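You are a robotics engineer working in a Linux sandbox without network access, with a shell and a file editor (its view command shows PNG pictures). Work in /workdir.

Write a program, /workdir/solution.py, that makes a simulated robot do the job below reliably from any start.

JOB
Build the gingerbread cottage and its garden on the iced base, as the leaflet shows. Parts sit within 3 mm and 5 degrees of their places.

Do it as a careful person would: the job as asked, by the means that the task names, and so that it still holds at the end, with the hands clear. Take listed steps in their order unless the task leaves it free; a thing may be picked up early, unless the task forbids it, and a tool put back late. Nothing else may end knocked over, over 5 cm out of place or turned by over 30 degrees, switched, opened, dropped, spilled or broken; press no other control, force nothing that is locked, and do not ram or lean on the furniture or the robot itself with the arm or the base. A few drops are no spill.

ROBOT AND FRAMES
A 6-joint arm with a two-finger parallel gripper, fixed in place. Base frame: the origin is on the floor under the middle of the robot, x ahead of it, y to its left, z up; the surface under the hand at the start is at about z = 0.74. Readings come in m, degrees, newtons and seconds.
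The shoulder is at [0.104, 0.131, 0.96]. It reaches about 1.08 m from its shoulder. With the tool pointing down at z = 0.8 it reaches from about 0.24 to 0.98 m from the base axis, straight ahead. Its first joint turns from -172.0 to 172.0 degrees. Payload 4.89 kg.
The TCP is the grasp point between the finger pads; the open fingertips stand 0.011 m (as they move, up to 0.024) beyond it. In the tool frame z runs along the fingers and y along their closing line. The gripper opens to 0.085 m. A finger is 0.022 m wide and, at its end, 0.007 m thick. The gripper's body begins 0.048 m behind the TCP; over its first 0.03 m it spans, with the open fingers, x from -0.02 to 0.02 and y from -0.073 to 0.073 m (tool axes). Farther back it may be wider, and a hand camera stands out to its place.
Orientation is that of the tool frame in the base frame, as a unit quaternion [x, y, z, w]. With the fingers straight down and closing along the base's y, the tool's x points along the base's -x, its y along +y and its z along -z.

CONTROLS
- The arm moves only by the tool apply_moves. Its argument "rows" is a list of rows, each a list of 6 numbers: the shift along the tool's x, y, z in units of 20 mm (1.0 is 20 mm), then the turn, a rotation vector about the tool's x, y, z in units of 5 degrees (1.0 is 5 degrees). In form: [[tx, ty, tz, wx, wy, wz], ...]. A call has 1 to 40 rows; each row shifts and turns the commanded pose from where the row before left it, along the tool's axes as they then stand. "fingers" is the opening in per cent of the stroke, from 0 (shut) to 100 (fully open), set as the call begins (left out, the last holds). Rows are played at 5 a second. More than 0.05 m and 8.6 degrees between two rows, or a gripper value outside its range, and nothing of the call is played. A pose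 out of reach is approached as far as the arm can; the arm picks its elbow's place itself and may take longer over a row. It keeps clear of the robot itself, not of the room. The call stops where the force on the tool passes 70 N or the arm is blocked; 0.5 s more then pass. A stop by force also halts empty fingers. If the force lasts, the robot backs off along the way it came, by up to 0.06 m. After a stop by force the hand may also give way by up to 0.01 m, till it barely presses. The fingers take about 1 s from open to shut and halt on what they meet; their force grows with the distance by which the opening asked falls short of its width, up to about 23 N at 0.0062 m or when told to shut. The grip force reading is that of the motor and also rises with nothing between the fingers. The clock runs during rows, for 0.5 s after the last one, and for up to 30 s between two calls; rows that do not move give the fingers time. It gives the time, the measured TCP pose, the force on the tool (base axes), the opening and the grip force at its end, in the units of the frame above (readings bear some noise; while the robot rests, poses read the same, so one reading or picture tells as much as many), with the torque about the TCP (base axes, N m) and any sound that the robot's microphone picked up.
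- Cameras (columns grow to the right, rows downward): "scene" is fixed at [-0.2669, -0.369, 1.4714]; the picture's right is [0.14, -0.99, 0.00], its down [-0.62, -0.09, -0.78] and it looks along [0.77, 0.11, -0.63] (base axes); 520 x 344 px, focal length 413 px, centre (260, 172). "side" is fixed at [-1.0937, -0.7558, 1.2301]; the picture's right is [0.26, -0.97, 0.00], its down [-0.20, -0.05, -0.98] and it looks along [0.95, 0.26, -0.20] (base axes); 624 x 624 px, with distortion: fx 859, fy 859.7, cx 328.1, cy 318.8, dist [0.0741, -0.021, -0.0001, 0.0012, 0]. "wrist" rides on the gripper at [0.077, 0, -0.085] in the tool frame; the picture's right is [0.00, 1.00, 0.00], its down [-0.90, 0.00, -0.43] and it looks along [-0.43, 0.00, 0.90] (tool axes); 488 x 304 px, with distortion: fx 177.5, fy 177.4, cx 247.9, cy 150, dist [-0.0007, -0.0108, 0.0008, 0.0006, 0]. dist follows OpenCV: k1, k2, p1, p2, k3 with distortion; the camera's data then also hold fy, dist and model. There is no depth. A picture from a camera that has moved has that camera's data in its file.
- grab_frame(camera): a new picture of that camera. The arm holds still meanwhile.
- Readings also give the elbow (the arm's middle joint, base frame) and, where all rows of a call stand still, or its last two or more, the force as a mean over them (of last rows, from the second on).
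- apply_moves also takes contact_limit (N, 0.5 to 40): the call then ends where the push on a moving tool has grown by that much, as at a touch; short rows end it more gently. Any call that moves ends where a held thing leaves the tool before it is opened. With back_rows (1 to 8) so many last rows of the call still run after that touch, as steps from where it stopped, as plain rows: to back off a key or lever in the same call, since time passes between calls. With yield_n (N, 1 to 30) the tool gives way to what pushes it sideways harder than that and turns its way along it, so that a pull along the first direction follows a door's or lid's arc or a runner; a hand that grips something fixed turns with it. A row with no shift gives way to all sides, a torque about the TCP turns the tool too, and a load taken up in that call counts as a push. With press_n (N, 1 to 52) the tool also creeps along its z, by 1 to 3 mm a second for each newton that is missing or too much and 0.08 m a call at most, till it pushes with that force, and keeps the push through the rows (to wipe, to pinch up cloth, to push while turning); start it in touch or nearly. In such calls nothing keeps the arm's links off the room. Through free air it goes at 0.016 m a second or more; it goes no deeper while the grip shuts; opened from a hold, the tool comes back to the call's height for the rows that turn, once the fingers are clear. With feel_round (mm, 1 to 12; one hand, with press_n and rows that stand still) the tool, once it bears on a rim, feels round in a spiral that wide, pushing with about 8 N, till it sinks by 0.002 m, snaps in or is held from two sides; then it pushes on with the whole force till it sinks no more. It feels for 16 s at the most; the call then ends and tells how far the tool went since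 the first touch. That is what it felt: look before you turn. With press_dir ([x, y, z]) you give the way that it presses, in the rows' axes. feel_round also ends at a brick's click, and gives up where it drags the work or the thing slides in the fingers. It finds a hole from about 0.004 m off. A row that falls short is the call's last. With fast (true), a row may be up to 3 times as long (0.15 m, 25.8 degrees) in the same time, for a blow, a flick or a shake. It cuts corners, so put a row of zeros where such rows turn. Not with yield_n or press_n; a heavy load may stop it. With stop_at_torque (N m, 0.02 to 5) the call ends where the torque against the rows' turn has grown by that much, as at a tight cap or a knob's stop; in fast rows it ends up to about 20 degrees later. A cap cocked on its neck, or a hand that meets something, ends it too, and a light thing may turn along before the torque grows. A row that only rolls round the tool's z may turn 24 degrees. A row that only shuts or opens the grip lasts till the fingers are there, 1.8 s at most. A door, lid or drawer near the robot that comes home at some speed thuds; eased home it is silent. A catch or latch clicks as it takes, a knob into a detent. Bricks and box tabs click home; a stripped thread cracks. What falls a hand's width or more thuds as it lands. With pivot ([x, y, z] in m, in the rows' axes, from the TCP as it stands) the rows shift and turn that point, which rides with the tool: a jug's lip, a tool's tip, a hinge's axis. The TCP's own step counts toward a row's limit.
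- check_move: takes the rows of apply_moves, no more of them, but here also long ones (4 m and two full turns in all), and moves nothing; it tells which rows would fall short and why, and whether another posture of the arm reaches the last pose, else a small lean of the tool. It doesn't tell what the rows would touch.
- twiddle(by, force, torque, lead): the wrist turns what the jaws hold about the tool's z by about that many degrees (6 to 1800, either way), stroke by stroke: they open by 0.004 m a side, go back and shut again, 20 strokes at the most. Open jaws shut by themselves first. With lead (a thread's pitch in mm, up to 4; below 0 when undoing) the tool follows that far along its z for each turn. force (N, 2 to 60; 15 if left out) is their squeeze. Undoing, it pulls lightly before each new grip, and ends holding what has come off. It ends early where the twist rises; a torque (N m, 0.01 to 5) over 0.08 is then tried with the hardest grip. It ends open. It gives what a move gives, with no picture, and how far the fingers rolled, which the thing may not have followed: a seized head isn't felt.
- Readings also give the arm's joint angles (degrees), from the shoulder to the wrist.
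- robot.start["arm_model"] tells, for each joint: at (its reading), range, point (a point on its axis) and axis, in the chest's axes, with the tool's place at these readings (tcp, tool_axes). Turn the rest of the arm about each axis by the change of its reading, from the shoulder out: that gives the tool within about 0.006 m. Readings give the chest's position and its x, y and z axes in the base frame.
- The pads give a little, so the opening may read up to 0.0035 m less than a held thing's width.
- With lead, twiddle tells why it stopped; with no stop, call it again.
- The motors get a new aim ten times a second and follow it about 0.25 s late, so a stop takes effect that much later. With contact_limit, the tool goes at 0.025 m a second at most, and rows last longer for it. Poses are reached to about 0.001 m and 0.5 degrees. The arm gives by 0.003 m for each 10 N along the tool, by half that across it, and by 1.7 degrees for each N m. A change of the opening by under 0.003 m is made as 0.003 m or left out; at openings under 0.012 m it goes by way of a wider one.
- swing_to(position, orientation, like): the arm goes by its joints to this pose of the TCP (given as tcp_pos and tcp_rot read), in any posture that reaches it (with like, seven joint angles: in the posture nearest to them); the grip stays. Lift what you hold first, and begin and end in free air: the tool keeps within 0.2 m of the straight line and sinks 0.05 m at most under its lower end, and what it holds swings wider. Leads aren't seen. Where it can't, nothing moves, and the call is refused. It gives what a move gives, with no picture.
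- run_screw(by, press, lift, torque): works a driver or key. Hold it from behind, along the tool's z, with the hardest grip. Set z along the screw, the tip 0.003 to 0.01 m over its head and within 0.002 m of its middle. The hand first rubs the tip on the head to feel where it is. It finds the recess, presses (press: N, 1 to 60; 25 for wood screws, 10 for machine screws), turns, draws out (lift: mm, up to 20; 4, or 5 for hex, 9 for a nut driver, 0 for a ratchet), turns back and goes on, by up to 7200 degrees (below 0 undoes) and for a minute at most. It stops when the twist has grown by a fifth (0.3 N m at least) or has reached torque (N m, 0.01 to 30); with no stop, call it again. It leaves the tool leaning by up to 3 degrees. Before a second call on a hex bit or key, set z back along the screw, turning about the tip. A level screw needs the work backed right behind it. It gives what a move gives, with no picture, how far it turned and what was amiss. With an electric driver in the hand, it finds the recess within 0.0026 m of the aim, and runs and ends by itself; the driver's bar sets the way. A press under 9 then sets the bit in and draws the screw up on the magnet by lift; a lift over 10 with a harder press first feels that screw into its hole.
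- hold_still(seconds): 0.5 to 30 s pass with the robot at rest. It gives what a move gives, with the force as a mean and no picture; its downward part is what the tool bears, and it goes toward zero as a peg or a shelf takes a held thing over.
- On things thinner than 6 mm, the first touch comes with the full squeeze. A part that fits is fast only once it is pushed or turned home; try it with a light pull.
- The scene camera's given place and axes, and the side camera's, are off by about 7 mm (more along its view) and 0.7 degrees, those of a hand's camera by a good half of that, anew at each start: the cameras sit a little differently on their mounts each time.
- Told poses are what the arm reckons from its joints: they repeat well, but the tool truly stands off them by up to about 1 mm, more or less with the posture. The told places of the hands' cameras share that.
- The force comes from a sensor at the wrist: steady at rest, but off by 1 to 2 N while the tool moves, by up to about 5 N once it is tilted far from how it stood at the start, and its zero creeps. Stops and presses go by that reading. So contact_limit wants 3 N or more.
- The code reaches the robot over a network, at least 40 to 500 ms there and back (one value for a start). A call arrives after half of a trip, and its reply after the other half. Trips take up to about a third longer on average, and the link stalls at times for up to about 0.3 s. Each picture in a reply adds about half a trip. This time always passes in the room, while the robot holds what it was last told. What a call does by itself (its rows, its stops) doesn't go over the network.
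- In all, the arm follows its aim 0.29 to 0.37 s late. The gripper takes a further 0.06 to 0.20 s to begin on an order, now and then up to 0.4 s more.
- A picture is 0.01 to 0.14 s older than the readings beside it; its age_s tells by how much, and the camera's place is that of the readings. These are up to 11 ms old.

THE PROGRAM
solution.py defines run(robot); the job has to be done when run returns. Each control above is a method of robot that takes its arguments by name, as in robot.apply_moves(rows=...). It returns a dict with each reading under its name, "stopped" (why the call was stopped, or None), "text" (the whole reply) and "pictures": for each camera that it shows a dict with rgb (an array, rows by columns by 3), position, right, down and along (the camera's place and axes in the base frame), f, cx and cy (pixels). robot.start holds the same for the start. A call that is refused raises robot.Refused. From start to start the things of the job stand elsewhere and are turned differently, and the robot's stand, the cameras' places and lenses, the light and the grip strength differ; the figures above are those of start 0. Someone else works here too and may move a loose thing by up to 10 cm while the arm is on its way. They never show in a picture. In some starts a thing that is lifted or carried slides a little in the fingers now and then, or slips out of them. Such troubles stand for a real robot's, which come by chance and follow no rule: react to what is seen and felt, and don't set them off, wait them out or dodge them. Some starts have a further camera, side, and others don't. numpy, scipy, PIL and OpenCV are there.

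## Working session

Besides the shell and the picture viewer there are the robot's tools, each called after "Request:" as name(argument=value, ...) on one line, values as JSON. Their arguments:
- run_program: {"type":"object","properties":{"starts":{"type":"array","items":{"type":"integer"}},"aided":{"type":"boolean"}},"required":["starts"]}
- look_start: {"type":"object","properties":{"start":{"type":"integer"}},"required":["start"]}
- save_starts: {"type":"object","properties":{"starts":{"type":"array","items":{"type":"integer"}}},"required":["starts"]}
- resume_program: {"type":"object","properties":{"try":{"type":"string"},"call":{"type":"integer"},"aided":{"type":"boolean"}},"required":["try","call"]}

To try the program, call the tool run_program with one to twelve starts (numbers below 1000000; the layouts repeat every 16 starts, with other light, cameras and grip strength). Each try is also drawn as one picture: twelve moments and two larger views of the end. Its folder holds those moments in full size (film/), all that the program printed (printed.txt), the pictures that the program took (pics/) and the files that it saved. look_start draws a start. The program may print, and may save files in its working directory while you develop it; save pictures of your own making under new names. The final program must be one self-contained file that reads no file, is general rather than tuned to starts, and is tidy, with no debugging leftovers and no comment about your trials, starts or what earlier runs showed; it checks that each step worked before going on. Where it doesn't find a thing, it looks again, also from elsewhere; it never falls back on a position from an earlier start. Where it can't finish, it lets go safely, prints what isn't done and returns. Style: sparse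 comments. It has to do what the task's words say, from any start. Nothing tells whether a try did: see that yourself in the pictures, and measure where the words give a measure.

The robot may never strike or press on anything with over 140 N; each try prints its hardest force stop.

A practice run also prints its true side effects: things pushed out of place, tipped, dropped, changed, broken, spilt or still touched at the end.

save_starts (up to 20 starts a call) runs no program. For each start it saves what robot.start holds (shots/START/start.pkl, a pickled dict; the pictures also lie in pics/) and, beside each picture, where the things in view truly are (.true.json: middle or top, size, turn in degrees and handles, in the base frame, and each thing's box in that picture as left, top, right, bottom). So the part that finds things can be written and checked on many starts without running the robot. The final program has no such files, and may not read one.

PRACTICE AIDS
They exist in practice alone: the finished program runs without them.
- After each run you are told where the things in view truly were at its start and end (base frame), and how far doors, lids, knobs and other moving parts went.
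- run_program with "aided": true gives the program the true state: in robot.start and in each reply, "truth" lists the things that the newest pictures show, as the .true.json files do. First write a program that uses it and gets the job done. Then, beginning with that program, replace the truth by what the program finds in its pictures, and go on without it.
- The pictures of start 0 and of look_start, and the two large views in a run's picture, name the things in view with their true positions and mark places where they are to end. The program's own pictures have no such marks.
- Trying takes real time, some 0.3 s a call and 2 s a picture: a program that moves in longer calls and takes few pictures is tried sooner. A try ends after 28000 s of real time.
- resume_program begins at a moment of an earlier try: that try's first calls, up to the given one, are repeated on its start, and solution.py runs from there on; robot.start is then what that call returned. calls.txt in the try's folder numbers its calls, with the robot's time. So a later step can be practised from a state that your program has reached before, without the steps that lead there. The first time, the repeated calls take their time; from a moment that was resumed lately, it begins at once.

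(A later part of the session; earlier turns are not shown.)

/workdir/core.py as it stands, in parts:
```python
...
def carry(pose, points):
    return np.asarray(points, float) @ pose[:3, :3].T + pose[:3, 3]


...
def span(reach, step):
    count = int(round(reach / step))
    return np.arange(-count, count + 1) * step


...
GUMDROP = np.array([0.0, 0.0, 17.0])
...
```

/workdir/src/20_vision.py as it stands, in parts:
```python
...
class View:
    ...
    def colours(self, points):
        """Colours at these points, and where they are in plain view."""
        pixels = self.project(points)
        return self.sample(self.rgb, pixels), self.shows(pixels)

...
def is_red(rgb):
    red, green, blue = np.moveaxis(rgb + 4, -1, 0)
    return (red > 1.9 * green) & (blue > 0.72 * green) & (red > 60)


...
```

```bash
cd /workdir && sed -n 1,380p src/50_parts.py
```

```text
# ---------------------------------------------------------------- the parts

class Part:
    """place is in the board frame. pose is where the part was last seen; if None, hint is where to look first."""
    middle = np.zeros(3)
    lies_loose = True
    fragile = False

    def __init__(self, bench, name, shape, place, hint):
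        self.bench, self.arm = bench, bench.arm
        self.name, self.shape, self.rims, self.place = name, shape, rim_points(shape), place
        self.pose, self.hint = None, carry(bench.board, hint)
        self.views = []
        self.done = False
        self.patience = 40
        self.leeway = 2.1 if self.lies_loose else 3

    def fit(self, views, pose, doubt, **options):
        return refine(views, self.shape, pose, doubt, self.bench.screens(self), **options)

    def askew(self, turned):
        return min(gap(turned, way)[1] for way in (np.eye(4), HALF_TURN))

    def in_place(self, slack=1):
        place = self.bench.board @ self.place
        return (np.linalg.norm(carry(self.pose, self.middle) - carry(place, self.middle)) < slack * self.leeway
                and self.askew(inv(place) @ self.pose) < slack * self.leeway * 5 / 3)

    def forget(self):
        if self.pose is not None:
            self.pose, self.hint = None, carry(self.pose, self.middle)

    def may_be_at(self, point):
        x, y, z = carry(inv(self.bench.board), point)
        others = self.bench.known(self)
        return abs(x) < 600 and abs(y) < 260 and -25 < z < 190 and distances(point[None], others)[0] > 3

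    def hunt(self):
        """Looks for the part from afar and measures it from close by."""
        self.forget()
        checked = []
        for views in self.bench.overviews(self.hint):
            points = [point for point in self.sightings(views)
                      if self.may_be_at(point) and all(np.linalg.norm(point - old) > 12 for old in checked)]
            for point in sorted(points, key=lambda point: np.linalg.norm(point - self.hint))[:2]:
                checked.append(point)
                self.pose = self.measure(point)
                if self.pose is not None:
                    return
        self.patience -= 12
        raise Trouble('it was not found')

    def locate(self):
        if self.pose is None or not self.confirm():
            self.hunt()

    def advance(self):
        """Takes the next step with this part. It is done once it is seen in its place."""
        if self.bench.load is not self:
            self.locate()
            self.done = self.in_place()
            self.leeway = 3 if self.done else min(self.leeway + 0.2, 3)
        if not self.done:
            self.patience -= 1
            self.work()

    def work(self):
        if self.bench.load is not self:
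            self.fetch()
        self.put()

    def fetch(self):
        grip = self.bench.reach(self, self.grips())
        if grip is None:
            self.forget()
            self.patience -= 6
            raise Trouble('the hand has no room to take it')
        pose, share = self.last_look(self.bench.look())
        if share < 0.42:
            self.forget()
            raise Trouble('it is no longer there')
        self.pose = pose
        self.bench.grasp(self, grip)
        self.lift()

    def lift(self):
        self.arm.move(raised(self.arm.aim, 30), step=8)

    def put_aside(self):
        """Lays the held part on a free spot as it lay before."""
        attitude = frame(turn=turn_of(inv(self.bench.board) @ self.pose))
        self.bench.set_down(self.bench.bring_to_rest([attitude]))


# An ear's inner end (x, z), its direction from z, its width, the opening to come with and the slack to leave with.
EARS = {WALL: [((52.5, 48), 0, 13.8, 18, 1.6), ((0, 33), 90, 66, 80, 12)],
        GABLE: [((60.8, 59.8), 45, 9.9, 24, 14), ((54.5, 18), 180, 13.8, 18, 1.6)],
        NOTCHED_TREE: [((0, 33), 0, 54, 66, 12), ((0, 11), 180, 36, 48, 12)],
        POINTED_TREE: [((0, 33), 0, 54, 66, 12), ((0, 55), 0, 40, 52, 12)]}


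class Biscuit(Part):
    """A wall, gable or tree. It waits in a rack, is taken at a height and goes entry mm down into slots or notches.

    stop is a flat spot of icing beside its place. A biscuit that has fallen is first stood up on a free spot.
    """
    SEATED = (3, 0.7, 0.5, 4, 0.2, 0.5)
    LOOSE = (3, 3, 3, 4, 3, 3)
    lies_loose = False

    def __init__(self, bench, name, shape, rack, place, height, entry, stop):
        super().__init__(bench, name, shape, place, rack[:3, 3])
        self.rack, self.entry, self.stop = rack, entry, stop
        self.middle, self.pose = shape.middle, bench.board @ rack
        self.fragile = shape in (NOTCHED_TREE, POINTED_TREE)
        self.colour = is_green if self.fragile else is_brown
        self.top_grips = [Clasp(hand_down((0, 0, height), heading), shape.high[2] + 36 - height) for heading in (0, 180)]

    def doubt(self):
        local = inv(self.bench.board @ self.rack) @ self.pose
        return self.SEATED if abs(local[1:3, 3]).max() < 1.5 and local[2, 2] > 0.98 else self.LOOSE

    def confirm(self):
        bench = self.bench
        lengthwise = (inv(bench.board) @ self.pose)[:3, 0]
        heading = 150 if abs(lengthwise[0]) > 0.7 else 125
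        guess, self.views = self.pose, []
        for turn in (0, -100):
            self.views.append(bench.look_at(carry(guess, self.middle), heading + turn, 60, 135 + self.middle[2]))
            pose = search(self.views, self.shape, around(guess, x=(5, 1), rx=(7, 0.7)), bench.screens(self))
            pose, share = self.fit(self.views, pose, self.doubt())
            if share > 0.45:
                self.pose = pose
                if turn or self.doubt() == self.SEATED or self.in_place():
                    return True
        return False

    def patches(self, views):
        return [patch(view, self.colour, self.bench.known(self)) for view in views]

    def sightings(self, views):
        return crossings(views, [middles(mask) for mask in self.patches(views)], 12)

    def measure(self, point):
        self.views = [self.bench.look_at(point, heading, 56, 220, 12) for heading in (20, 90, 160)]
        patches = self.patches(self.views)
        closer = [p for p in crossings(self.views, [middles(mask) for mask in patches], 20) if np.linalg.norm(p - point) < 50]
        upturn = frame(self.middle, (0, 180, 0)) @ frame(-self.middle)
        for point in sorted(closer, key=lambda p: np.linalg.norm(p - point))[:1] + [point]:
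            fits = [self.fit(self.views, pose @ way, self.LOOSE, reaches=(4, 3, 2, 1.5, 1.5))
                    for pose in best_covers(self.views, patches, self.shape, point) for way in (np.eye(4), upturn)]
            pose, share = max(fits, key=lambda fit: fit[1])
            if share > 0.55:
                return pose
        return None

    def grips(self):
        """The top first; then those with which it can be stood up, and last those with which it can only be moved."""
        others = face_grips(self.shape)
        for ((x, z), turn, *sizes), side, face in itertools.product(EARS[self.shape], (1, -1), (1, -1)):
            ear = from_axes((side * x, 0, z), frame(turn=(0, side * turn, 0))[:3, 2], (0, face, 0))
            others += [Pinch(ear, lean, *sizes) for lean in (0, 20, 35, 45, 55, 65)]
        facing = self.bench.board @ hand_down((0, 0, 0), 170)

        def effort(grip):
            now, upright = tilt(self.pose @ grip.pose), tilt(grip.pose)
            return (max(now, upright) if upright < 63 else 100 + now) + 0.03 * gap(self.pose @ grip.pose, facing)[1]

        return [grip for grips in (self.top_grips, others) for grip in sorted(grips, key=effort)
                if tilt(self.pose @ grip.pose) < 72]

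    def last_look(self, view):
        return self.fit(self.views + [view], self.pose, self.doubt())

    def lift(self):
        bench, grip = self.bench, self.bench.grip
        if grip in self.top_grips:
            self.centre_in_hand()
            return self.arm.move(self.arm.aim @ frame((0, 0, -18)), step=6)
        self.arm.guard = {'contact_limit': 15}
        if tilt(grip.pose) < 63:
            self.rear_up()
        for _ in range(4):
            super().lift()
            self.find_in_hand()
            if distances(carry(self.arm.tool @ bench.held, self.rims), bench.things()).min() > 18:
                break

    def centre_in_hand(self):
        bench = self.bench
        bench.held = inv(bench.grip.pose) @ frame((bench.grip.pose @ bench.held)[:3, 3] * (1, 0, 1))

    def rear_up(self):
        """Turns the biscuit up about its foot as far as there is room, for it sags in the fingers while it hangs flat."""
        bench, things = self.bench, self.bench.things()
        foot = max(carry(self.pose, self.rims[self.rims[:, 2] < 0.5]), key=lambda point: point[2])
        turn = unit(np.cross(self.pose[:3, 2], UP)) * angle(self.pose[:3, 2], UP)
        for share, rise in itertools.product((1, 0.7, 0.4), (4, 40, 80)):
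            path = [frame(foot + rise * done ** 2 * UP, turn * share * done) @ frame(-foot) @ self.arm.aim
                    for done in np.linspace(0, 1, 7)[1:]]
            legs = bench.legs(path)
            if (legs and at_ease(legs[-1][-1][1]) and bench.room(sum(legs[1:], []), bench.tool_balls(), things) > 0
                    and bench.room(sum(legs[1:], []), hand_balls(self.arm.opening), things) > 8):
                return self.arm.move(*path, step=8)

    def find_in_hand(self):
        """A biscuit that is held by its edges turns about the fingertips, and gives a little along their line."""
        bench, view = self.bench, self.bench.look()
        tips, line = view.tool @ frame((0, 0, 20)), np.r_[bench.held[1, :3], 0]
        forms = [frame(self.middle) @ (np.eye(4) - give * np.outer(line, line)) @ frame(-self.middle)
                 for give in (0.06, 0.03, 0)]
        pose = view.tool @ bench.held @ forms[0]
        for spans in (dict(x=(6, 3), z=(6, 3), rx=(15, 3), ry=(30, 3), rz=(6, 3)),
                      dict(x=(3, 1), y=(2, 2), z=(3, 1), rx=(3, 1.5), ry=(3, 1.5), rz=(3, 1.5))):
            pose = search([view], self.shape, around(tips, **spans) @ inv(tips) @ pose, bench.screens(self))
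        starts = [pose @ np.linalg.inv(forms[0]) @ form for form in forms]
        fits = [self.fit([view], start, (1, 1, 1, 4, 4, 4), reaches=(4, 3, 2, 1.5, 1.5), pivot=tips) for start in starts]
        (pose, share), form = max(zip(fits, forms), key=lambda pair: pair[0][1])
        if share > 0.5:
            bench.held = inv(view.tool) @ pose @ np.linalg.inv(form)

    def stand_up(self):
        pose = self.bench.bring_to_rest([np.eye(4), *lying(self.bench.grip, (1, -1))])
        self.find_in_hand()
        self.bench.set_down(pose)
        if pose[2, 2] < 0.9:
            self.forget()

    def touch_down(self, stop):
        """Sets the foot on flat icing, which levels the part and tells how deep it hangs in the fingers."""
        bench, arm = self.bench, self.arm
        arm.feel(raised(stop @ inv(bench.held), -1.5), 3 if self.fragile else 5)
        sunk = (arm.tool @ bench.held - stop)[2, 3]
        bench.held = inv(arm.tool) @ raised(arm.tool @ bench.held, -sunk)
        self.centre_in_hand()

    def sight(self):
        """Measures the held part against plain icing and the base in one picture. Gives the board's pose."""
        bench, view = self.bench, self.bench.look()
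        pose, share = refine([view], self.shape, view.tool @ bench.held, (0, 0.5, 0, 0.5, 0, 0.5))
        colours, seen = view.colours(carry(pose, view.visible_edges(self.shape, pose, ())[:, :3] * (1, 0, 1)))
        if share < 0.45 and self.colour(colours[seen]).mean() < 0.57:
            self.let_down()
            raise Trouble('it had turned in the fingers')
        bench.held = inv(view.tool) @ pose
        return bench.board_in(view)

    def let_down(self):
        """Lowers the part onto a free spot, however it hangs."""
        bench, arm = self.bench, self.arm
        bench.held = bench.held @ frame(-20 * UP)
        ground = bench.bring_to_rest([np.eye(4)])[2, 3]
        arm.feel(raised(arm.aim, ground + 40 - arm.aim[2, 3]), 3 if self.fragile else 6)
        bench.release()
        self.forget()

    def corner_first(self, seat):
        """Dips one corner into the slot, draws it to the slot's end and lets the rest follow."""
        arm, half = self.arm, self.shape.outline[0, 0]
        slant = np.degrees(np.arcsin(3 / half))

        def corner_at(x, z, slant):
            return seat @ frame((half + x, 0, z), (0, slant, 0)) @ frame((-half, 0, 0)) @ inv(self.bench.held)

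        arm.land(corner_at(-3.5, 13, slant))
        if arm.feel(corner_at(-3.5, 5.5, slant), 3):
            return False
        arm.move(corner_at(1.5, 5.5, slant), corner_at(1.5, 5, 0), corner_at(0, 4, 0), step=1.5)
        return arm.feel(corner_at(0, -2.5, 0), 3 if self.fragile else 5) < 5

    def straight_down(self, seat):
        arm, goal = self.arm, seat @ inv(self.bench.held)
        arm.land(raised(goal, self.entry + 10))
        return arm.feel(raised(goal, -2.5), 3 if self.fragile else 5) < 8

    def put(self):
        bench, arm = self.bench, self.arm
        if bench.grip not in self.top_grips:
            return self.stand_up()
        facing = bench.board @ hand_down((0, 0, 0), 135)
        places = sorted((self.place, self.place @ HALF_TURN), key=lambda p: gap(bench.board @ p @ inv(bench.held), facing)[1])
        stops = [bench.board @ frame((*self.stop, ICING) - self.place[:3, 3]) @ place for place in places]
        hovers = [raised(stop @ inv(bench.held), CARRY_HEIGHT) for stop in stops]
        side = np.copysign(165, (inv(bench.board) @ arm.aim)[0, 3])
        along = min((bench.board @ frame((side, self.stop[1], ICING + CARRY_HEIGHT)) @ way @ inv(bench.held)
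                     for way in (np.eye(4), HALF_TURN)), key=lambda via: gap(via, arm.aim)[1])
        choice = bench.travel(hovers, via=along if gap(arm.aim, hovers[0])[0] > 150 else None)
        place, stop = places[choice], stops[choice]
        clear = raised(place, self.entry + 16)[2, 3] - ICING
        for miss in (0, 0.8, -0.8, 1.6, -1.6):
            self.touch_down(stop)
            arm.move(raised(stop, clear) @ inv(bench.held), step=12)
            board = self.sight()
            if self.entry == 10:
                seated = self.corner_first(board @ place @ frame((0, miss, 0)))
            else:
                seated = self.straight_down(board @ place @ frame((miss, 0, 0)))
            if seated:
                return bench.release()
            back = raised(stop, clear) @ inv(bench.held)
            arm.move(raised(arm.aim, back[2, 3] - arm.aim[2, 3]), back, step=8)
        self.patience -= 4
        raise Trouble('it did not go into its place')


def face_grips(shape):
    """Grips on a biscuit's faces, from all round its rim."""
    grips = []
    for turn, heading in itertools.product(range(0, 360, 30), (0, 180)):
        ray = frame(shape.middle, (0, turn, 0))
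        steps = np.arange(90.0)
        rim = steps[shape.distance(carry(ray, steps[:, None] * UP)) == 0].max(initial=0)
        grips.append(Clasp(ray @ hand_down((0, 0, rim + 4), heading), 36))
    return grips


def lying(grip, faces):
    """Attitudes of a biscuit with one of these faces up: flat, or lifted on the side of the hand."""
    flats = [frame(turn=(90 * face, 0, 0)) for face in faces]
    return [frame(turn=lift * unit(np.cross(UP, (flat @ grip.pose)[:3, 2]))) @ flat for lift in (0, 25, 40) for flat in flats]


class Knobbed(Part):
    """A part that is found by a round knob of one colour."""

    def sightings(self, views):
        return crossings(views, [blobs(view, self.colour, self.bench.board[2, 3] + 15, self.radius) for view in views], 4)

    def measure(self, point):
        views = []
        for heading in (45, 135, 90, 200):
            view = self.bench.look_at(point, heading, 60, 185, 12)
            for pair in ([other, view] for other in views):
                near = [p for p in self.sightings(pair) if self.may_be_at(p) and np.linalg.norm(p - point) < 150]
                if near:
                    self.views = pair
                    pose = self.pose_from(min(near, key=lambda p: np.linalg.norm(p - point)))
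                    if pose is not None:
                        return pose
            views.append(view)
        return None

    def confirm(self):
        pose = self.measure(carry(self.pose, self.knob))
        self.pose = self.pose if pose is None else pose
        return pose is not None


class Roof(Knobbed):
    colour, radius, knob = staticmethod(is_red), 10, GUMDROP

    def fit(self, views, pose, doubt, **options):
        return super().fit([view.unpiped() for view in views], pose, doubt, **options)

    def fit_flat(self, pose, shift, turn):
        """Fits a pose near this one, in the same plane."""
        poses = around(pose, x=(shift, 1), y=(shift, 1), rz=(turn, 1.5))
        pose = search([view.unpiped() for view in self.views], ROOF, poses, self.bench.screens(self))
        return self.fit(self.views, pose, (2, 2, 0.2, 0.2, 0.2, 3), reaches=(2, 1.5, 1.5))

    def pose_from(self, knob):
        bench, views = self.bench, [view.unpiped() for view in self.views]
        for floor in (bench.board, bench.board @ self.place):
            x, y, z = carry(inv(floor), knob) - GUMDROP
            if abs(z) < 7:
                pose, share = self.fit_flat(search(views, ROOF, around(floor @ frame((x, y, 0)), rz=(90, 2))), 4, 4.5)
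                if share > 0.68:
                    return pose
        poses = np.vstack([around(yawed(knob, yaw), rx=(60, 4), ry=(60, 4)) for yaw in range(0, 180, 4)])
        pose = search(views, ROOF, poses @ frame(-GUMDROP))
        pose = search(views, ROOF, around(pose, x=(4, 2), y=(4, 2), z=(4, 2), rz=(3, 1.5)), bench.screens(self))
        pose, share = self.fit(self.views, pose, (3,) * 6, reaches=(1.5, 1.5, 1.5))
        return pose if share > 0.5 else None

    @staticmethod
    def shows_gumdrop(view, pose):
        spots = GUMDROP + [(x, y, 0) for x in span(4, 1) for y in span(6, 1)]
        return is_red(view.colours(carry(pose, spots))[0]).mean() > 0.6
```

```bash
cd /workdir && sed -n 380,720p src/50_parts.py; cat src/dbg.py
```

```text
        return is_red(view.colours(carry(pose, spots))[0]).mean() > 0.6

    def confirm(self):
        place, self.views = self.bench.board @ self.place, []
        for turn in (50, 100) if self.in_place(5) else ():
            self.views.append(self.bench.look_at(place[:3, 3], 90 + np.copysign(turn, self.place[0, 2]), 60, 200))
            pose, share = self.fit_flat(place, 9, 6)
            if share > 0.5 and self.shows_gumdrop(self.views[-1], pose):
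                self.pose = pose
                if self.in_place():
                    return True
        return super().confirm()

    def work(self):
        """The candy stick rests on both roofs, so it is taken off first."""
        stick = next(part for part in self.bench.parts if isinstance(part, Stick))
        if self.bench.load is not self and stick.pose is not None and stick.in_place(10):
            stick.done = False
            stick.locate()
            if stick.in_place(10):
                stick.fetch()
                stick.put_aside()
        else:
            super().work()

    def grips(self):
        facing = self.bench.board @ hand_down((0, 0, 0), 90)
        poses = sorted((hand_down((0, 0, 32), heading) for heading in range(0, 360, 45)),
                       key=lambda pose: gap(self.pose @ pose, facing)[1] + 400 * abs(pose[1, 0]))
        return [Grip(pose, 18, 40, 40) for pose in poses]

    def last_look(self, view):
        pose, share = self.fit([view], self.pose, (2, 2, 0.5, 0.5, 0.5, 2))
        return pose, share * self.shows_gumdrop(view, pose)

    def lift(self):
        self.bench.held[1, 3] = 0
        self.arm.move(self.arm.aim @ frame((0, 0, -40)), step=8)

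    def put(self):
        """Lays it on the gables too high up and slides it down to their stubs."""
        bench, arm = self.bench, self.arm
        bench.haul((100, 5) if self.place[0, 2] > 0 else (-175, -40))
        ways = sorted((np.eye(4), HALF_TURN), key=lambda way: -(self.place @ way @ inv(bench.held))[2, 0])
        way = ways[bench.travel([bench.board @ self.place @ frame((-12, 0, 30)) @ way @ inv(bench.held) for way in ways])]
        place = bench.board_in(bench.look()) @ self.place

        def tool_at(x, z):
            return place @ frame((x, 0, z)) @ way @ inv(bench.held)

        arm.move(tool_at(-12, 18))
        height = arm.feel(tool_at(-12, -5), 3.5) - 5
        if height < -4:
            raise Trouble('it did not come to lie on the gables')
        arm.move(tool_at(-10, height + 1.5))
        arm.feel(tool_at(0, height + 1.5), 3)
        bench.release()


class Stick(Part):
    DOUBT = (3, 3, 1, 1, 0, 2)

    def __init__(self, bench, name, shape, place, cradle):
        super().__init__(bench, name, shape, place, cradle)
        self.pose = bench.board @ frame(cradle)

    def askew(self, turned):
        return min(angle(turned[:3, 1], way) for way in ((0, 1, 0), (0, -1, 0)))

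    def confirm(self):
        bench = self.bench
        self.views = [bench.look_at(self.pose[:3, 3], 45, 64.5, 170)]
        pose = search(self.views, STICK, around(self.pose, x=(5, 1), y=(20, 1)), bench.screens(self))
        pose, share = self.fit(self.views, pose, self.DOUBT)
        if share < 0.4 or striped(self.views, pose[None])[0] < 0.3:
            return False
        self.pose = pose
        return True

    def sightings(self, views):
        x = carry(inv(self.bench.board), views[0].at_height(views[0].centre, self.bench.board[2, 3]))[0]
        points = RANDOM.uniform((x - 300, -200, -5), (x + 300, 210, 50), (30000, 3))
        points[::5, 2] += 90
        pose, score = stripiest(views, carry(self.bench.board, points))
        return [pose[:3, 3]] if score > 0.25 else []

    def measure(self, point):
        for headings in ((30, 120), (60, 150), (0, 90)):
            self.views = [self.bench.look_at(point, heading, 60, 190, 10) for heading in headings]
            pose, score = stripiest(self.views, point + RANDOM.normal(0, 15, (10000, 3)))
            if score > 0.55:
                pose = search(self.views, STICK, around(pose, y=(8, 1)), self.bench.screens(self))
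                return self.fit(self.views, pose, (1, 1, 1, 1, 0, 1), reaches=(1.5, 1.5))[0]
            point = pose[:3, 3]
            if score < 0.2 or not self.may_be_at(point):
                break
        return None

    def grips(self):
        facing = self.bench.board @ hand_down((0, 0, 0), 90)
        rated = [(abs(shift) + abs(lean), frame((0, shift, 0), (0, lean, 0)) @ hand_down((0, 0, fingertip(12) - 4), heading))
                 for shift in span(45, 15) for lean in span(30, 15) for heading in (90, -90)]
        rated.sort(key=lambda pair: pair[0] + 0.01 * gap(self.pose @ pair[1], facing)[1])
        return [Grip(pose, 12, opening, 32) for opening in (32, 18) for _, pose in rated]

    def last_look(self, view):
        return self.fit(self.views + [view], self.pose, self.DOUBT)

    def put(self):
        bench, arm = self.bench, self.arm
        bench.held = from_axes(bench.held[:3, 3], np.cross(UP, bench.held[:3, 1]), -UP)
        bench.haul((100, 5))
        facing = bench.board @ hand_down((0, 0, 0), 90)
        places = sorted((self.place, self.place @ HALF_TURN), key=lambda p: gap(bench.board @ p @ inv(bench.held), facing)[1])
        place = places[bench.travel([bench.board @ raised(place, 22) @ inv(bench.held) for place in places])]
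        view = bench.look()
        pose = search([view], STICK, around(view.tool @ bench.held, y=(45, 1)))
        bench.held = inv(view.tool) @ refine([view], STICK, pose, (0.5, 1, 2, 1, 0, 0.5))[0]
        goal = bench.board_in(view) @ place @ inv(bench.held)
        arm.move(raised(goal, 12))
        if arm.feel(raised(goal, -2), 3) > 9:
            raise Trouble('it did not come to lie on the ridge')
        bench.release()


class Lollipop(Knobbed):
    """It is planted with the hand aslant. If it can't be taken that way, it is first laid on a free spot."""
    colour, radius, knob = staticmethod(is_orange), 15, np.zeros(3)
    middle = 0.39 * TIP
    STOP = (20, 14, ICING - SLOT_FLOOR)

    def askew(self, turned):
        return angle(turned[:3, 2], UP)

    def in_hole(self):
        return np.linalg.norm(carry(self.pose, TIP) - carry(self.bench.board @ self.place, TIP)) < 6

    def resting(self, ball):
        """The poses about this ball in which the stick lies on something."""
        poses = np.array([ball @ yawed((0, 0, 0), yaw) @ frame(turn=(0, 90 - dip, 0))
                          for yaw in range(0, 360, 2) for dip in np.arange(-42, 43, 1.5)])
        sticks = poses[:, None, :3, 3] + np.arange(-64, -20, 6)[:, None] * poses[:, None, :3, 2]
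        room = distances(sticks, self.bench.things(self)).min(1)
        return poses[np.argsort(abs(room - 2.4))[:600]]

    def pose_from(self, knob):
        views, screens = self.views, self.bench.screens(self)
        ball = search(views, BALL, around(frame(knob), x=(5, 1), y=(5, 1), z=(8, 1)), screens)
        ball, share = refine(views, BALL, ball, (3, 3, 3, 0, 0, 0), screens)
        if share < 0.5:
            return None
        tip = carry(self.bench.board @ self.place, TIP)
        planted = angle(ball[:3, 3] - tip, UP) < 25 and np.linalg.norm(ball[:3, 3] - tip) < 75
        pose = from_axes(ball[:3, 3], self.bench.board[:3, 0], ball[:3, 3] - tip) if planted else whitest(views, self.resting(ball))
        pose, share = self.fit(views, pose, (1, 1, 1, 3, 3, 0))
        return pose if share > 0.58 else None

    def confirm(self):
        bench = self.bench
        if self.in_hole():
            views = [bench.look_at(carry(self.pose, TIP / 2), heading, 50, 170) for heading in (150, 230)]
            poses = around(bench.board @ self.place @ frame(TIP), rx=(18, 1), ry=(18, 1)) @ frame(-TIP)
            self.pose, share = self.fit(views, search(views, LOLLIPOP, poses, bench.screens(self)), (2, 2, 1, 3, 3, 0))
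            if share > 0.5 and self.in_hole():
                return True
        return super().confirm()

    @staticmethod
    def plantable(held):
        stick = -held[:3, 2]
        return 24 < angle(stick, UP) < 60 and angle(stick * (1, 1, 0), (1, 0, 0)) < 35

    def grips(self):
        """Ways to take the ball from above, the handiest first."""
        ball, stick = self.pose[:3, 3], -self.pose[:3, 2]
        rated = []
        for lean, toward, heading in itertools.product((0, 12, 24, 36, 48), range(0, 360, 30), range(0, 360, 15)):
            tool = yawed(ball, toward) @ frame(turn=(0, lean, 0)) @ hand_down((0, 0, 0), heading - toward)
            local = stick @ tool[:3, :3]
            if (lean or not toward) and abs(local[1]) < 0.6 and local[2] > -0.2:
                pose = inv(self.pose) @ tool @ frame((2, 0, -fingertip(30)))
                effort = abs(angle(local, UP) - 42) if self.plantable(inv(pose)) else 200 + lean
                rated.append((effort + 100 * abs(local[1]), pose))
        rated.sort(key=lambda pair: pair[0])
        return [Grip(pose @ frame(depth * UP), 28.5, opening, 40)
                for depth, opening in ((8, 44), (4.5, 37), (2, 37)) for _, pose in rated]

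    def last_look(self, view):
        return refine([view], BALL, self.pose, (1, 1, 0.3, 0, 0, 0), self.bench.screens(self))

    def lift(self):
        self.bench.held[1, 3] = 0
        super().lift()

    def sight(self, stop):
        """Sets the tip on flat icing, where one picture tells its place. Gives the board's pose."""
        bench, arm = self.bench, self.arm
        if arm.feel(raised(stop @ inv(bench.held), -8), 3) == 0:
            self.put_aside()
            raise Trouble('its tip did not touch the icing')
        view = bench.look()
        board = bench.board_in(view)
        tip = carry(inv(board) @ view.tool @ bench.held, TIP)
        nib = search([view], NIB, around(board @ frame((*tip[:2], ICING)), x=(14, 0.4), y=(8, 0.4)))
        ball = carry(view.tool, bench.held[:3, 3]) + (ICING - tip[2]) * UP
        pose = from_axes(nib[:3, 3], (view.tool @ bench.held)[:3, 0], ball - nib[:3, 3]) @ frame(-TIP)
        bench.held = inv(view.tool) @ pose
        return board

    def put(self):
        bench, arm = self.bench, self.arm
        if not self.plantable(bench.held) or bench.grip.opening < 44:
            return self.put_aside()
        bench.haul((185, 20), (BACK_WAY, FRONT_WAY))
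        places = sorted((self.place @ yawed((0, 0, 0), yaw) for yaw in range(0, 360, 15)),
                        key=lambda place: (place @ inv(bench.held))[0, 2])
        things, balls = bench.things(), hand_balls(44)
        places = [p for p in places if clearance(placed(bench.board @ p @ inv(bench.held), balls), things) > 10]
        stops = [bench.board @ frame(self.STOP) @ place for place in places]
        choice = bench.travel([raised(stop, 20) @ inv(bench.held) for stop in stops])
        board = self.sight(stops[choice])
        for miss in ((0, 0), (3, 0), (-3, 0), (0, 3), (0, -3)):
            goal = board @ frame((*miss, 0)) @ places[choice] @ inv(bench.held)
            arm.move(raised(arm.aim, 8), step=6)
            arm.land(raised(goal, 16))
            if arm.feel(raised(goal, -4), 3) < 7:
                return bench.release()
        self.put_aside()
        raise Trouble('it did not go into its hole')

    def straighten(self):
        """The hole has play, so the stick leans. Two fingertips ease the ball over till it stands above the tip.

        Where the cottage is in their way, they first push the ball toward the back.
        """
        bench, arm = self.bench, self.arm
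        lean = (inv(bench.board @ self.place) @ self.pose)[:3, 3] * (1, 1, 0)
        bench.spread(16)
        things, balls, pushes = bench.things(self), hand_balls(16), []
        goals = np.interp(lean, (-11, -1, 1, 11), (0.7, -0.7, 0.7, -0.7)), np.array([lean[0], 9.5, 0])
        for goal, swing, turn in itertools.product(goals, (0, 15, -15), (0, 180)):
            way = unit(goal - lean)
            hand = yawed((0, 0, 0), np.degrees(np.arctan2(way[1], way[0])) + swing) @ hand_down((-23, 0, fingertip(16) - 8), turn)
            path = [self.place @ frame(ball) @ hand for ball in (lean - 4 * way, goal, goal - 6 * way)]
            if min(clearance(placed(bench.board @ pose, balls), things) for pose in path) > 3:
                pushes.append(path)
        start, *rest = pushes[bench.travel([bench.board @ raised(path[0], 30) for path in pushes])]
        board = bench.board_in(bench.look())
        if arm.feel(board @ start, 3):
            raise Trouble('the fingers met something')
        for pose in rest:
            arm.move(board @ pose, step=1.2)
        arm.move(raised(arm.aim, 35), step=8)

    def work(self):
        if self.bench.load is not self and self.in_hole():
            self.straighten()
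        else:
            super().work()


# ---------------------------------------------------------------- the job

def kit(bench):
    """The parts in the leaflet's order."""
    def wall(name, rack, x):
        return Biscuit(bench, name, WALL, rack, yawed((x, HOUSE[1], SLOT_FLOOR), 90), 66, 10, (x - 17, HOUSE[1]))

    def gable(name, rack, y, stop):
        return Biscuit(bench, name, GABLE, rack, frame((HOUSE[0], y, ICING)), 102, 56, (HOUSE[0], stop))

    def roof(name, yaw, hint):
        return Roof(bench, name, ROOF, yawed((*HOUSE, ICING + 118), yaw) @ frame(turn=(0, 45, 0)) @ frame((39.8, 0, 0)), hint)

    return [wall('right wall', RACKS[1], HOUSE[0] + 42), wall('left wall', RACKS[0], HOUSE[0] - 42),
            gable('window gable', RACKS[3], HOUSE[1] + 40, 82), gable('door gable', RACKS[2], HOUSE[1] - 40, -74),
            roof('left roof', 180, (240, -90, 0)), roof('right roof', 0, (240, 10, 0)),
            Stick(bench, 'candy stick', STICK, frame((*HOUSE, ICING + 124.5)), (355, -40, 20)),
            Biscuit(bench, 'notched tree', NOTCHED_TREE, frame((225, 105, 0)), frame((*TREE, SLOT_FLOOR)),
                    72, 10, (88, -5)),
            Biscuit(bench, 'pointed tree', POINTED_TREE, frame((325, 105, 0)), yawed((*TREE, SLOT_FLOOR), 90),
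                    107.5, 82, (100, 18)),
            Lollipop(bench, 'lollipop', LOLLIPOP, frame((*HOLE, SLOT_FLOOR + 66)), (-200, 0, 0))]


def take_stock(bench):
    """Finds the parts that lie about, so that the hand keeps clear of them."""
    for part in bench.parts:
        if part.pose is None:
            try:
                part.hunt()
            except Trouble as trouble:
                print(f'{part.name}: {trouble}')
                bench.back_off()


def build(bench):
    """Works on the first part that isn't done. What only lies in its place is seen to again after any trouble."""
    while not all(part.done for part in bench.parts):
        part = bench.load or next(part for part in bench.parts if not part.done)
        if part.patience < 0:
            raise Trouble(f'the {part.name} could not be put in its place')
        try:
            part.advance()
        except Trouble as trouble:
            print(f'{part.name}: {trouble}')
            part.patience -= 1
            if isinstance(trouble, Slipped):
                bench.lose_load()
            bench.back_off()
            for other in bench.parts:
                other.done &= not other.lies_loose


def run(robot):
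    bench = Bench(robot)
    try:
        bench.survey()
        bench.parts = kit(bench)
        take_stock(bench)
        build(bench)
        robot.hold_still(seconds=8)
        for part in bench.parts:
            part.done = not part.lies_loose
        build(bench)
        print('The cottage and its garden are built.')
    except (Trouble, robot.Refused) as trouble:
        print(f'Stopped: {trouble}. Not done:', ', '.join(p.name for p in bench.parts if not p.done) or 'all parts')
    try:
        if bench.load:
            bench.load.put_aside()
        bench.arm.move(raised(bench.arm.aim, 60))
    except (Trouble, robot.Refused) as trouble:
        print(f'The hand could not be taken away: {trouble}.')


# ---- development only
import pickle, traceback, time, os
_LOG = {'views': [], 'fits': [], 'calls': [], 'held': [], 'truth': []}
_job = [None]
_truth = [None]
def _pic(self, camera):
    r = self.robot.grab_frame(camera=camera)
    _truth[0] = r.get('truth')
    return r['pictures'][camera]
Arm.picture = _pic
def _fmt(pose):
    return '%s %s' % (np.round(pose[:3, 3], 1).tolist(), np.round(turn_of(pose), 1).tolist())
_view_init = View.__init__
def _vi(self, picture, mount=np.eye(4), tool=None, opening=None, tint=1.0):
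    _view_init(self, picture, mount, tool, opening, tint)
    self.n = len(_LOG['views'])
    _LOG['views'].append((picture, mount, tool, opening, tint))
    j = _job[0]
    _LOG['held'].append((j.load.name, j.held, _name(j.load.shape)) if j and j.load else None)
    _LOG['truth'].append(_truth[0])
    if j and j.load and _truth[0]:
        ts = [t for t in _truth[0] if j.load.name.split()[-1] in t['name']]
        if ts:
            t = min(ts, key=lambda t: np.linalg.norm(np.array(t['centre']) * 1000 - tool[:3, 3]))
            print('  T v%d' % self.n, 'true-est', np.round(carry(inv(j.board), np.array(t['centre']) * 1000) - carry(inv(j.board) @ tool @ j.held, j.load.middle), 1), 'tilt', t['tilt'])
View.__init__ = _vi
def _name(shape):
    return [k for k, v in globals().items() if v is shape and k.isupper()][0]
_refine = refine
def refine(views, shape, pose, doubt, *a, **k):
    out = _refine(views, shape, pose, doubt, *a, **k)
    others = a[0] if a else k.get('others', ())
    b = _job[0].board if _job[0].board is not None else np.eye(4)
    pts = [v.project(carry(out[0], v.visible_edges(shape, out[0], others)[:, :3])) for v in views]
    _LOG['fits'].append(([v.n for v in views], _name(shape), pose, out[0], out[1], pts, b))
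    print('  fit#%d %s v%s %.2f by %s at %s' % (len(_LOG['fits']) - 1, _name(shape), [v.n for v in views], out[1], _fmt(inv(pose) @ out[0]), _fmt(inv(b) @ out[0])))
    return out
_note = Arm.note
def _nt(self, reply):
    _note(self, reply)
    self.reply = reply
    _LOG['calls'].append({k: v for k, v in reply.items() if k not in ('pictures', 'arm_model')})
    extra = [l for l in reply['text'].split('\n') if l.split(':')[0] not in ('clock', 'tcp_pos', 'tcp_rot', 'wrist_force', 'mean force', 'torque', 'gripper_width', 'gripper_force', 'joint angles', 'elbow', 'chest position', 'chest axes', "joints allow a turn about the tool's z of", 'stops so far') and 'changed by as much' not in l]
    if extra: print('  !! t=%.1f' % reply['clock'], extra)
Arm.note = _nt
def _wrap(cls, name, post=None):
    f = vars(cls)[name]
    def g(self, *a, **k):
        if post is None: print('==', name, getattr(self, 'name', ''), 't=%.0f' % _job[0].arm.reply['clock'], 'cpu %.0f' % time.process_time(), 'call', len(_LOG['calls']) + len(_LOG['views']) - len(_job[0].first_pictures) - 1)
        r = f(self, *a, **k)
        if post: post(self, r, *a, **k)
        return r
    setattr(cls, name, g)
def _pm(self, r, *goals, **k):
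    d, a = gap(self.tool, goals[-1])
    if d > 1.8 or a > 0.7: print('  landed off %.2f mm %.2f deg' % (d, a))
_wrap(Arm, 'move', _pm)
_wrap(Arm, 'feel', lambda self, r, goal, *a, **k: print('  feel left %.2f' % r, np.round((inv(goal) @ self.tool)[:3, 3], 1), 'stop' if self.stopped else '', self.force, 'w %.1f g %.1f' % (self.opening, self.squeeze)))
_wrap(Bench, 'grasp', lambda self, r, *a, **k: print('  grasped w %.1f g %.1f' % (self.arm.opening, self.arm.squeeze), 'held', _fmt(self.held)))
_wrap(Bench, 'reach', lambda self, r, part, g: r and print('  grip', type(r).__name__, 'w', r.width, _fmt(r.pose), 'tilt %.0f' % tilt(part.pose @ r.pose)))
_wrap(Bench, 'bring_to_rest', lambda self, r, a: print('  rest at', _fmt(inv(self.board) @ r)))
_wrap(Bench, 'survey', lambda self, r: print('  mount', _fmt(self.mount), 'board', _fmt(self.board), 'tint', np.round(self.tint, 2)))
_wrap(Biscuit, 'touch_down', lambda self, r, *a: print('  touch-down: held', _fmt(self.bench.held)))
for _c in (Part, Biscuit, Knobbed, Roof, Stick, Lollipop):
    for _n in list(vars(_c)):
        if _n in ('fetch', 'put', 'hunt', 'confirm', 'put_aside', 'straighten', 'stand_up', 'rear_up'): _wrap(_c, _n)
_job_init = Bench.__init__
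def _ji(self, robot):
    _job[0] = self
    _job_init(self, robot)
Bench.__init__ = _ji
_run = run
def run(robot):
    try:
        _run(robot)
    except Exception:
        print(traceback.format_exc())
    finally:
        print(' ' * 2600)
        print('END t=%.0f cpu %.0f views %d' % (_job[0].arm.reply['clock'], time.process_time(), len(_LOG['views'])), 'not done:', [p.name for p in _job[0].parts if not p.done])
        pickle.dump(_LOG, open('log.pkl', 'wb'))


def _restore(robot, run, done):
    L = pickle.load(open('/workdir/runs/%s/log.pkl' % run, 'rb'))
    bench = Bench(robot)
    bench.mount, bench.board, bench.tint = L['views'][-1][1], L['fits'][-1][6], L['views'][-1][4]
    bench.parts = kit(bench)
    for part in bench.parts[:done]:
        part.pose, part.done = bench.board @ part.place, True
    return bench, L
def _true(bench, key):
    r = bench.arm.robot.grab_frame(camera='scene')
    ts = [t for t in r['truth'] + bench.arm.robot.grab_frame(camera='wrist')['truth'] if key in t['name']]
    t = ts[0]
    print('  TRUE', key, np.round(carry(inv(bench.board), np.array(t['centre']) * 1000), 1), 'tilt', t['tilt'], 'yaw', t['yaw'])
    return t
```

```bash
cd /workdir && python3 - <<'E'
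p='src/50_parts.py'
s=open(p).read()
s=s.replace('''    @staticmethod
    def shows_gumdrop(view, pose):
        spots = GUMDROP + [(x, y, 0) for x in span(4, 1) for y in span(6, 1)]
        return is_red(view.colours(carry(pose, spots))[0]).mean() > 0.6
''','''    @staticmethod
    def redness(view, pose):
        """The share of red where the gumdrop should be."""
        spots = GUMDROP + [(x, y, 0) for x in span(4, 1) for y in span(6, 1)]
        return is_red(view.colours(carry(pose, spots))[0]).mean()
''')
s=s.replace("if share > 0.5 and self.shows_gumdrop(self.views[-1], pose):","if share > 0.5 and self.redness(self.views[-1], pose) > 0.8:")
s=s.replace("return pose, share * self.shows_gumdrop(view, pose)","return pose, share * (self.redness(view, pose) > 0.55)")
open(p,'w').write(s)
E
grep -n "shows_gumdrop\|redness" src/*.py; ./build.sh; cat tmp/ev.py; cat tmp/key.sh
```

```text
src/50_parts.py:378:    def redness(view, pose):
src/50_parts.py:388:            if share > 0.5 and self.redness(self.views[-1], pose) > 0.8:
src/50_parts.py:414:        return pose, share * (self.redness(view, pose) > 0.55)
import sys,glob,pickle,numpy as np
sys.path.insert(0,'/workdir')
c=np.sqrt(.5); R=np.array([[-c,-c],[c,-c]])
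NOM={'wall':[(-72,5,41),(12,5,41)],'window':[(-30,45,77)],'door':[(-30,-35,77)],'roof':[(-67.3,5,117.05),(7.3,5,117.05)],'stick':[(-30,5,142.5)],'notched':[(78,-35,49)],'pointed':[(78,-35,60)],'lollipop':[(82,52,48.3)]}
def snap(v,o): return o+35.355*round((v-o)/35.355)
def ev(things):
    base=[t for t in things if 'iced' in t['name']][0]['centre']
    b=np.array([snap(base[0]*1000,526.8),snap(base[1]*1000,-314.6)])
    out={}
    for t in things:
        for k,ps in NOM.items():
            if k in t['name']:
                p=np.array(t['centre'])*1000; p=np.r_[R@(p[:2]-b),p[2]-750]
                i=int(np.argmin([np.linalg.norm(p-q) for q in ps])); out[k[:4]+('LR'[i] if len(ps)>1 else '')]=(p-ps[i],t.get('tilt',0),t['yaw'])
    return out
if __name__=='__main__':
    allo={}
    for d in sorted(sum([glob.glob('/workdir/runs/%s*'%a) for a in sys.argv[1:]],[])):
        L=pickle.load(open(d+'/log.pkl','rb')); last={}
        for ts in L['truth'][-8:]:
            if ts and any('iced' in t['name'] for t in ts): last.update(ev(ts))
        print(d.split('/')[-1],' '.join('%s %.1f%s'%(k,np.linalg.norm(v[0]),'/%d'%v[1] if k=='loll' else '') for k,v in sorted(last.items())))
        for k,v in last.items():
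            if np.linalg.norm(v[0])<5: allo.setdefault(k,[]).append(v[0])
    for k,v in sorted(allo.items()): print(k,np.round(np.mean(v,0),1),np.round(np.std(v,0),1))
#!/bin/bash
# key.sh RUN : troubles only
for d in /workdir/runs/$1*; do echo "## $(basename $d)"; grep -E '^[a-zA-Z]|!!|grip Pinch|rest at|Error' $d/printed.txt | grep -v '^TRUE' | cut -c1-130 | uniq -c | sed 's/^ *1 //; s/^ *//' | head -${2:-14}; done
```

Request:
run_program(starts=[30,31,32,33,34,35,36,37,38,39], aided=true)

```text
start 30: the program ran to its end; ended at 693 s after 332 calls; force stops 0; side effects: none; picture: runs/045_start30/film.png
truly, at the start (base frame, m): gingerbread wall middle [0.704, -0.138, 0.783], turned -135.0 degrees; gingerbread wall middle [0.753, -0.188, 0.783], turned -135.0 degrees; door gable middle [0.803, -0.237, 0.809], turned -135.0 degrees; window gable middle [0.852, -0.287, 0.809], turned -135.0 degrees; gingerbread roof middle [0.329, -0.527, 0.763], turned -45.0 degrees; gingerbread roof middle [0.4, -0.608, 0.763], turned -50.0 degrees; striped candy stick middle [0.283, -0.644, 0.77], turned -135.0 degrees; notched tree biscuit middle [0.477, -0.654, 0.791], turned -135.0 degrees; pointed tree biscuit middle [0.406, -0.725, 0.802], turned -135.0 degrees; orange lollipop middle [0.729, -0.474, 0.754], turned 112.0 degrees; iced cottage base middle [0.562, -0.421, 0.759], turned -135.0 degrees; grey biscuit board middle [0.562, -0.421, 0.755], turned -135.0 degrees
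truly, at the end (base frame, m): gingerbread wall middle [0.617, -0.374, 0.791], turned 135.0 degrees; gingerbread wall middle [0.557, -0.433, 0.791], turned 135.0 degrees; door gable middle [0.559, -0.375, 0.827], turned -135.0 degrees; window gable middle [0.615, -0.432, 0.827], turned -135.0 degrees; gingerbread roof middle [0.614, -0.377, 0.867], turned 45.0 degrees; gingerbread roof middle [0.56, -0.429, 0.867], turned -135.0 degrees; striped candy stick middle [0.587, -0.402, 0.892], turned -135.0 degrees; notched tree biscuit middle [0.482, -0.451, 0.799], turned -135.0 degrees; pointed tree biscuit middle [0.482, -0.451, 0.81], turned 135.0 degrees; orange lollipop middle [0.54, -0.515, 0.798], turned -149.0 degrees; iced cottage base middle [0.562, -0.421, 0.759], turned -135.0 degrees; grey biscuit board middle [0.562, -0.421, 0.755], turned -135.0 degrees
                                                                                                                                                                                                                                                                                                                                                                                                                                                                                                                                                                                                                                                                                                                                                                                                                                                                                                                                                                                                                                                                                                                                                                                                                                                                                                                                                                                                                                                                                                                                                                               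                                                                                                                                                                                                                                                                                                                                                                                                                                                                                                                                                                                                                                                                                                                                                                                                                                                                                                                                                                             
END t=693 cpu 24 views 83 not done: []

start 31: the program ran to its end; ended at 843 s after 388 calls; force stops 0; side effects: none; picture: runs/045_start31/film.png
truly, at the start (base frame, m): gingerbread wall middle [0.739, -0.173, 0.783], turned -135.0 degrees; gingerbread wall middle [0.788, -0.223, 0.783], turned -135.0 degrees; door gable middle [0.838, -0.272, 0.809], turned -135.0 degrees; window gable middle [0.887, -0.322, 0.809], turned -135.0 degrees; gingerbread roof middle [0.364, -0.562, 0.763], turned -45.0 degrees; gingerbread roof middle [0.435, -0.633, 0.763], turned -45.0 degrees; striped candy stick middle [0.318, -0.679, 0.77], turned -135.0 degrees; notched tree biscuit middle [0.513, -0.69, 0.791], turned -135.0 degrees; pointed tree biscuit middle [0.442, -0.76, 0.802], turned -135.0 degrees; orange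 lollipop middle [0.866, -0.165, 0.76], turned 62.0 degrees
truly, at the end (base frame, m): gingerbread wall middle [0.652, -0.409, 0.791], turned 135.0 degrees; gingerbread wall middle [0.592, -0.468, 0.791], turned 135.0 degrees; door gable middle [0.594, -0.41, 0.827], turned -135.0 degrees; window gable middle [0.651, -0.467, 0.827], turned -135.0 degrees; gingerbread roof middle [0.65, -0.413, 0.867], turned -135.0 degrees; gingerbread roof middle [0.595, -0.465, 0.867], turned -135.0 degrees; striped candy stick middle [0.622, -0.438, 0.892], turned -135.0 degrees; notched tree biscuit middle [0.518, -0.487, 0.799], turned -136.0 degrees; pointed tree biscuit middle [0.518, -0.487, 0.81], turned 134.0 degrees; orange lollipop middle [0.576, -0.551, 0.798], turned 109.0 degrees; iced cottage base middle [0.597, -0.456, 0.759], turned -135.0 degrees; grey biscuit board middle [0.597, -0.456, 0.755], turned -135.0 degrees
                                                                                                                                                                                                                                                                                                                                                                                                                                                                                                                                                                                                                                                                                                                                                                                                                                                                                                                                                                                                                                                                                                                                                                                                                                                                                                                                                                                                                                                                                                                  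                                                                                                                                                                                                                                                                                                                                                                                                                                                                                                                                                                                                                                                                                                                                                                                                                                                                                                                                                                                                                                         
END t=843 cpu 50 views 100 not done: []

start 32: the program ran to its end; ended at 808 s after 367 calls; force stops 0; side effects: none; picture: runs/045_start32/film.png
truly, at the start (base frame, m): gingerbread wall middle [0.668, -0.032, 0.783], turned -135.0 degrees; gingerbread wall middle [0.718, -0.081, 0.783], turned -135.0 degrees; door gable middle [0.767, -0.131, 0.809], turned -135.0 degrees; window gable middle [0.817, -0.18, 0.809], turned -135.0 degrees; gingerbread roof middle [0.293, -0.421, 0.763], turned -45.0 degrees; gingerbread roof middle [0.364, -0.491, 0.763], turned -45.0 degrees; striped candy stick middle [0.247, -0.537, 0.77], turned -135.0 degrees; notched tree biscuit middle [0.442, -0.548, 0.791], turned -135.0 degrees; pointed tree biscuit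 middle [0.371, -0.619, 0.802], turned -135.0 degrees; orange lollipop middle [0.761, -0.284, 0.754], turned 11.0 degrees; iced cottage base middle [0.527, -0.315, 0.759], turned -135.0 degrees; grey biscuit board middle [0.527, -0.315, 0.755], turned -135.0 degrees
truly, at the end (base frame, m): gingerbread wall middle [0.581, -0.268, 0.791], turned 135.0 degrees; gingerbread wall middle [0.522, -0.327, 0.791], turned 135.0 degrees; door gable middle [0.523, -0.269, 0.827], turned -135.0 degrees; window gable middle [0.58, -0.326, 0.827], turned -135.0 degrees; gingerbread roof middle [0.577, -0.27, 0.867], turned 45.0 degrees; gingerbread roof middle [0.525, -0.324, 0.867], turned -135.0 degrees; striped candy stick middle [0.552, -0.298, 0.892], turned -135.0 degrees; notched tree biscuit middle [0.447, -0.345, 0.799], turned -135.0 degrees; pointed tree biscuit middle [0.447, -0.345, 0.81], turned 135.0 degrees; orange lollipop middle [0.506, -0.41, 0.798], turned 30.0 degrees; iced cottage base middle [0.527, -0.315, 0.759], turned -135.0 degrees; grey biscuit board middle [0.527, -0.315, 0.755], turned -135.0 degrees
                                                                                                                                                                                                                                                                                                                                                                                                                                                                                                                                                                                                                                                                                                                                                                                                                                                                                                                                                                                                                                                                                                                                                                                                                                                                                                       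                                                                                                                                                                                                                                                                                                                                                                                                                                                                                                                                                                                                                                                                                                                                                                                                                                                                                                                                                                                                                                                                                                                                                                                                                                                     
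END t=808 cpu 33 views 94 not done: []

start 33: the program ran to its end; ended at 725 s after 356 calls; force stops 0; side effects: none; picture: runs/045_start33/film.png
truly, at the start (base frame, m): gingerbread wall middle [0.597, -0.173, 0.783], turned -135.0 degrees; gingerbread wall middle [0.647, -0.223, 0.783], turned -135.0 degrees; door gable middle [0.696, -0.272, 0.809], turned -135.0 degrees; window gable middle [0.746, -0.322, 0.809], turned -135.0 degrees; gingerbread roof middle [0.188, -0.533, 0.763], turned -26.0 degrees; gingerbread roof middle [0.312, -0.649, 0.763], turned 127.0 degrees; striped candy stick middle [0.177, -0.679, 0.77], turned -135.0 degrees; notched tree biscuit middle [0.371, -0.69, 0.791], turned -135.0 degrees; pointed tree biscuit middle [0.3, -0.76, 0.802], turned -135.0 degrees; orange lollipop middle [0.6, -0.504, 0.76], turned -40.0 degrees; iced cottage base middle [0.456, -0.456, 0.759], turned -135.0 degrees; grey biscuit board middle [0.456, -0.456, 0.755], turned -135.0 degrees
truly, at the end (base frame, m): gingerbread wall middle [0.511, -0.409, 0.791], turned 135.0 degrees; gingerbread wall middle [0.451, -0.468, 0.791], turned 135.0 degrees; door gable middle [0.453, -0.409, 0.827], turned -135.0 degrees; window gable middle [0.51, -0.466, 0.827], turned -135.0 degrees; gingerbread roof middle [0.509, -0.413, 0.867], turned 45.0 degrees; gingerbread roof middle [0.455, -0.464, 0.867], turned 45.0 degrees; striped candy stick middle [0.481, -0.438, 0.892], turned -135.0 degrees; notched tree biscuit middle [0.376, -0.486, 0.799], turned -135.0 degrees; pointed tree biscuit middle [0.376, -0.486, 0.81], turned 134.0 degrees; orange lollipop middle [0.433, -0.55, 0.798], turned 120.0 degrees; iced cottage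 base middle [0.456, -0.456, 0.759], turned -135.0 degrees; grey biscuit board middle [0.456, -0.456, 0.755], turned -135.0 degrees
                                                                                                                                                                                                                                                                                                                                                                                                                                                                                                                                                                                                                                                                                                                                                                                                                                                                                                                                                                                                                                                                                                                                                                                                                                                                                                                                                                                                                                                                                                                                                                                                                                                                                                                                                                                                                                                                                                                                                                                                                                                                                                                                                                                                                                                                                                                                                            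                                                                                                                                                                                                
END t=725 cpu 22 views 99 not done: []

start 34: the program ran to its end; ended at 561 s after 279 calls; force stops 0; side effects: none; picture: runs/045_start34/film.png
truly, at the start (base frame, m): gingerbread wall middle [0.704, 0.003, 0.783], turned -135.0 degrees; gingerbread wall middle [0.753, -0.046, 0.783], turned -135.0 degrees; door gable middle [0.803, -0.096, 0.809], turned -135.0 degrees; window gable middle [0.852, -0.145, 0.809], turned -135.0 degrees; gingerbread roof middle [0.288, -0.342, 0.763], turned -34.0 degrees; gingerbread roof middle [0.399, -0.456, 0.763], turned -45.0 degrees; striped candy stick middle [0.283, -0.502, 0.77], turned -135.0 degrees; notched tree biscuit middle [0.477, -0.513, 0.791], turned -135.0 degrees; pointed tree biscuit middle [0.406, -0.583, 0.802], turned -135.0 degrees; orange lollipop middle [0.505, -0.14, 0.754], turned -142.0 degrees; iced cottage base middle [0.562, -0.279, 0.759], turned -135.0 degrees; grey biscuit board middle [0.562, -0.279, 0.755], turned -135.0 degrees
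truly, at the end (base frame, m): gingerbread wall middle [0.617, -0.232, 0.791], turned 135.0 degrees; gingerbread wall middle [0.558, -0.291, 0.791], turned 135.0 degrees; door gable middle [0.56, -0.233, 0.827], turned -135.0 degrees; window gable middle [0.617, -0.29, 0.827], turned -135.0 degrees; gingerbread roof middle [0.614, -0.234, 0.867], turned 45.0 degrees; gingerbread roof middle [0.561, -0.288, 0.867], turned -135.0 degrees; striped candy stick middle [0.588, -0.261, 0.892], turned -135.0 degrees; notched tree biscuit middle [0.482, -0.309, 0.799], turned -135.0 degrees; pointed tree biscuit middle [0.482, -0.31, 0.81], turned 136.0 degrees; orange lollipop middle [0.542, -0.375, 0.798], turned 119.0 degrees; iced cottage base middle [0.562, -0.279, 0.759], turned -135.0 degrees; grey biscuit board middle [0.562, -0.279, 0.755], turned -135.0 degrees; sauce pump jar middle [0.64, -0.357, 0.514], turned -135.0 degrees; cottage leaflet middle [0.979, -0.349, 0.873], turned -130.0 degrees
                                                                                                                                                                                                                                                                                                                                                                                                                                                                                                                                                                                                                                                                                                                                                                                                                                                                                                                                                                                                                                                                                                                                                                                                                                                                                                                                                                                                                                       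                                                                                                                                                                                                                                                                                                                                                                                                                                                                                                                                                                                                                                                                                                                                                                                                                                                                                                                                                                                                                                                                                                                     
END t=561 cpu 23 views 72 not done: []

start 35: the program ran to its end; ended at 651 s after 288 calls; force stops 0; side effects: none; picture: runs/045_start35/film.png
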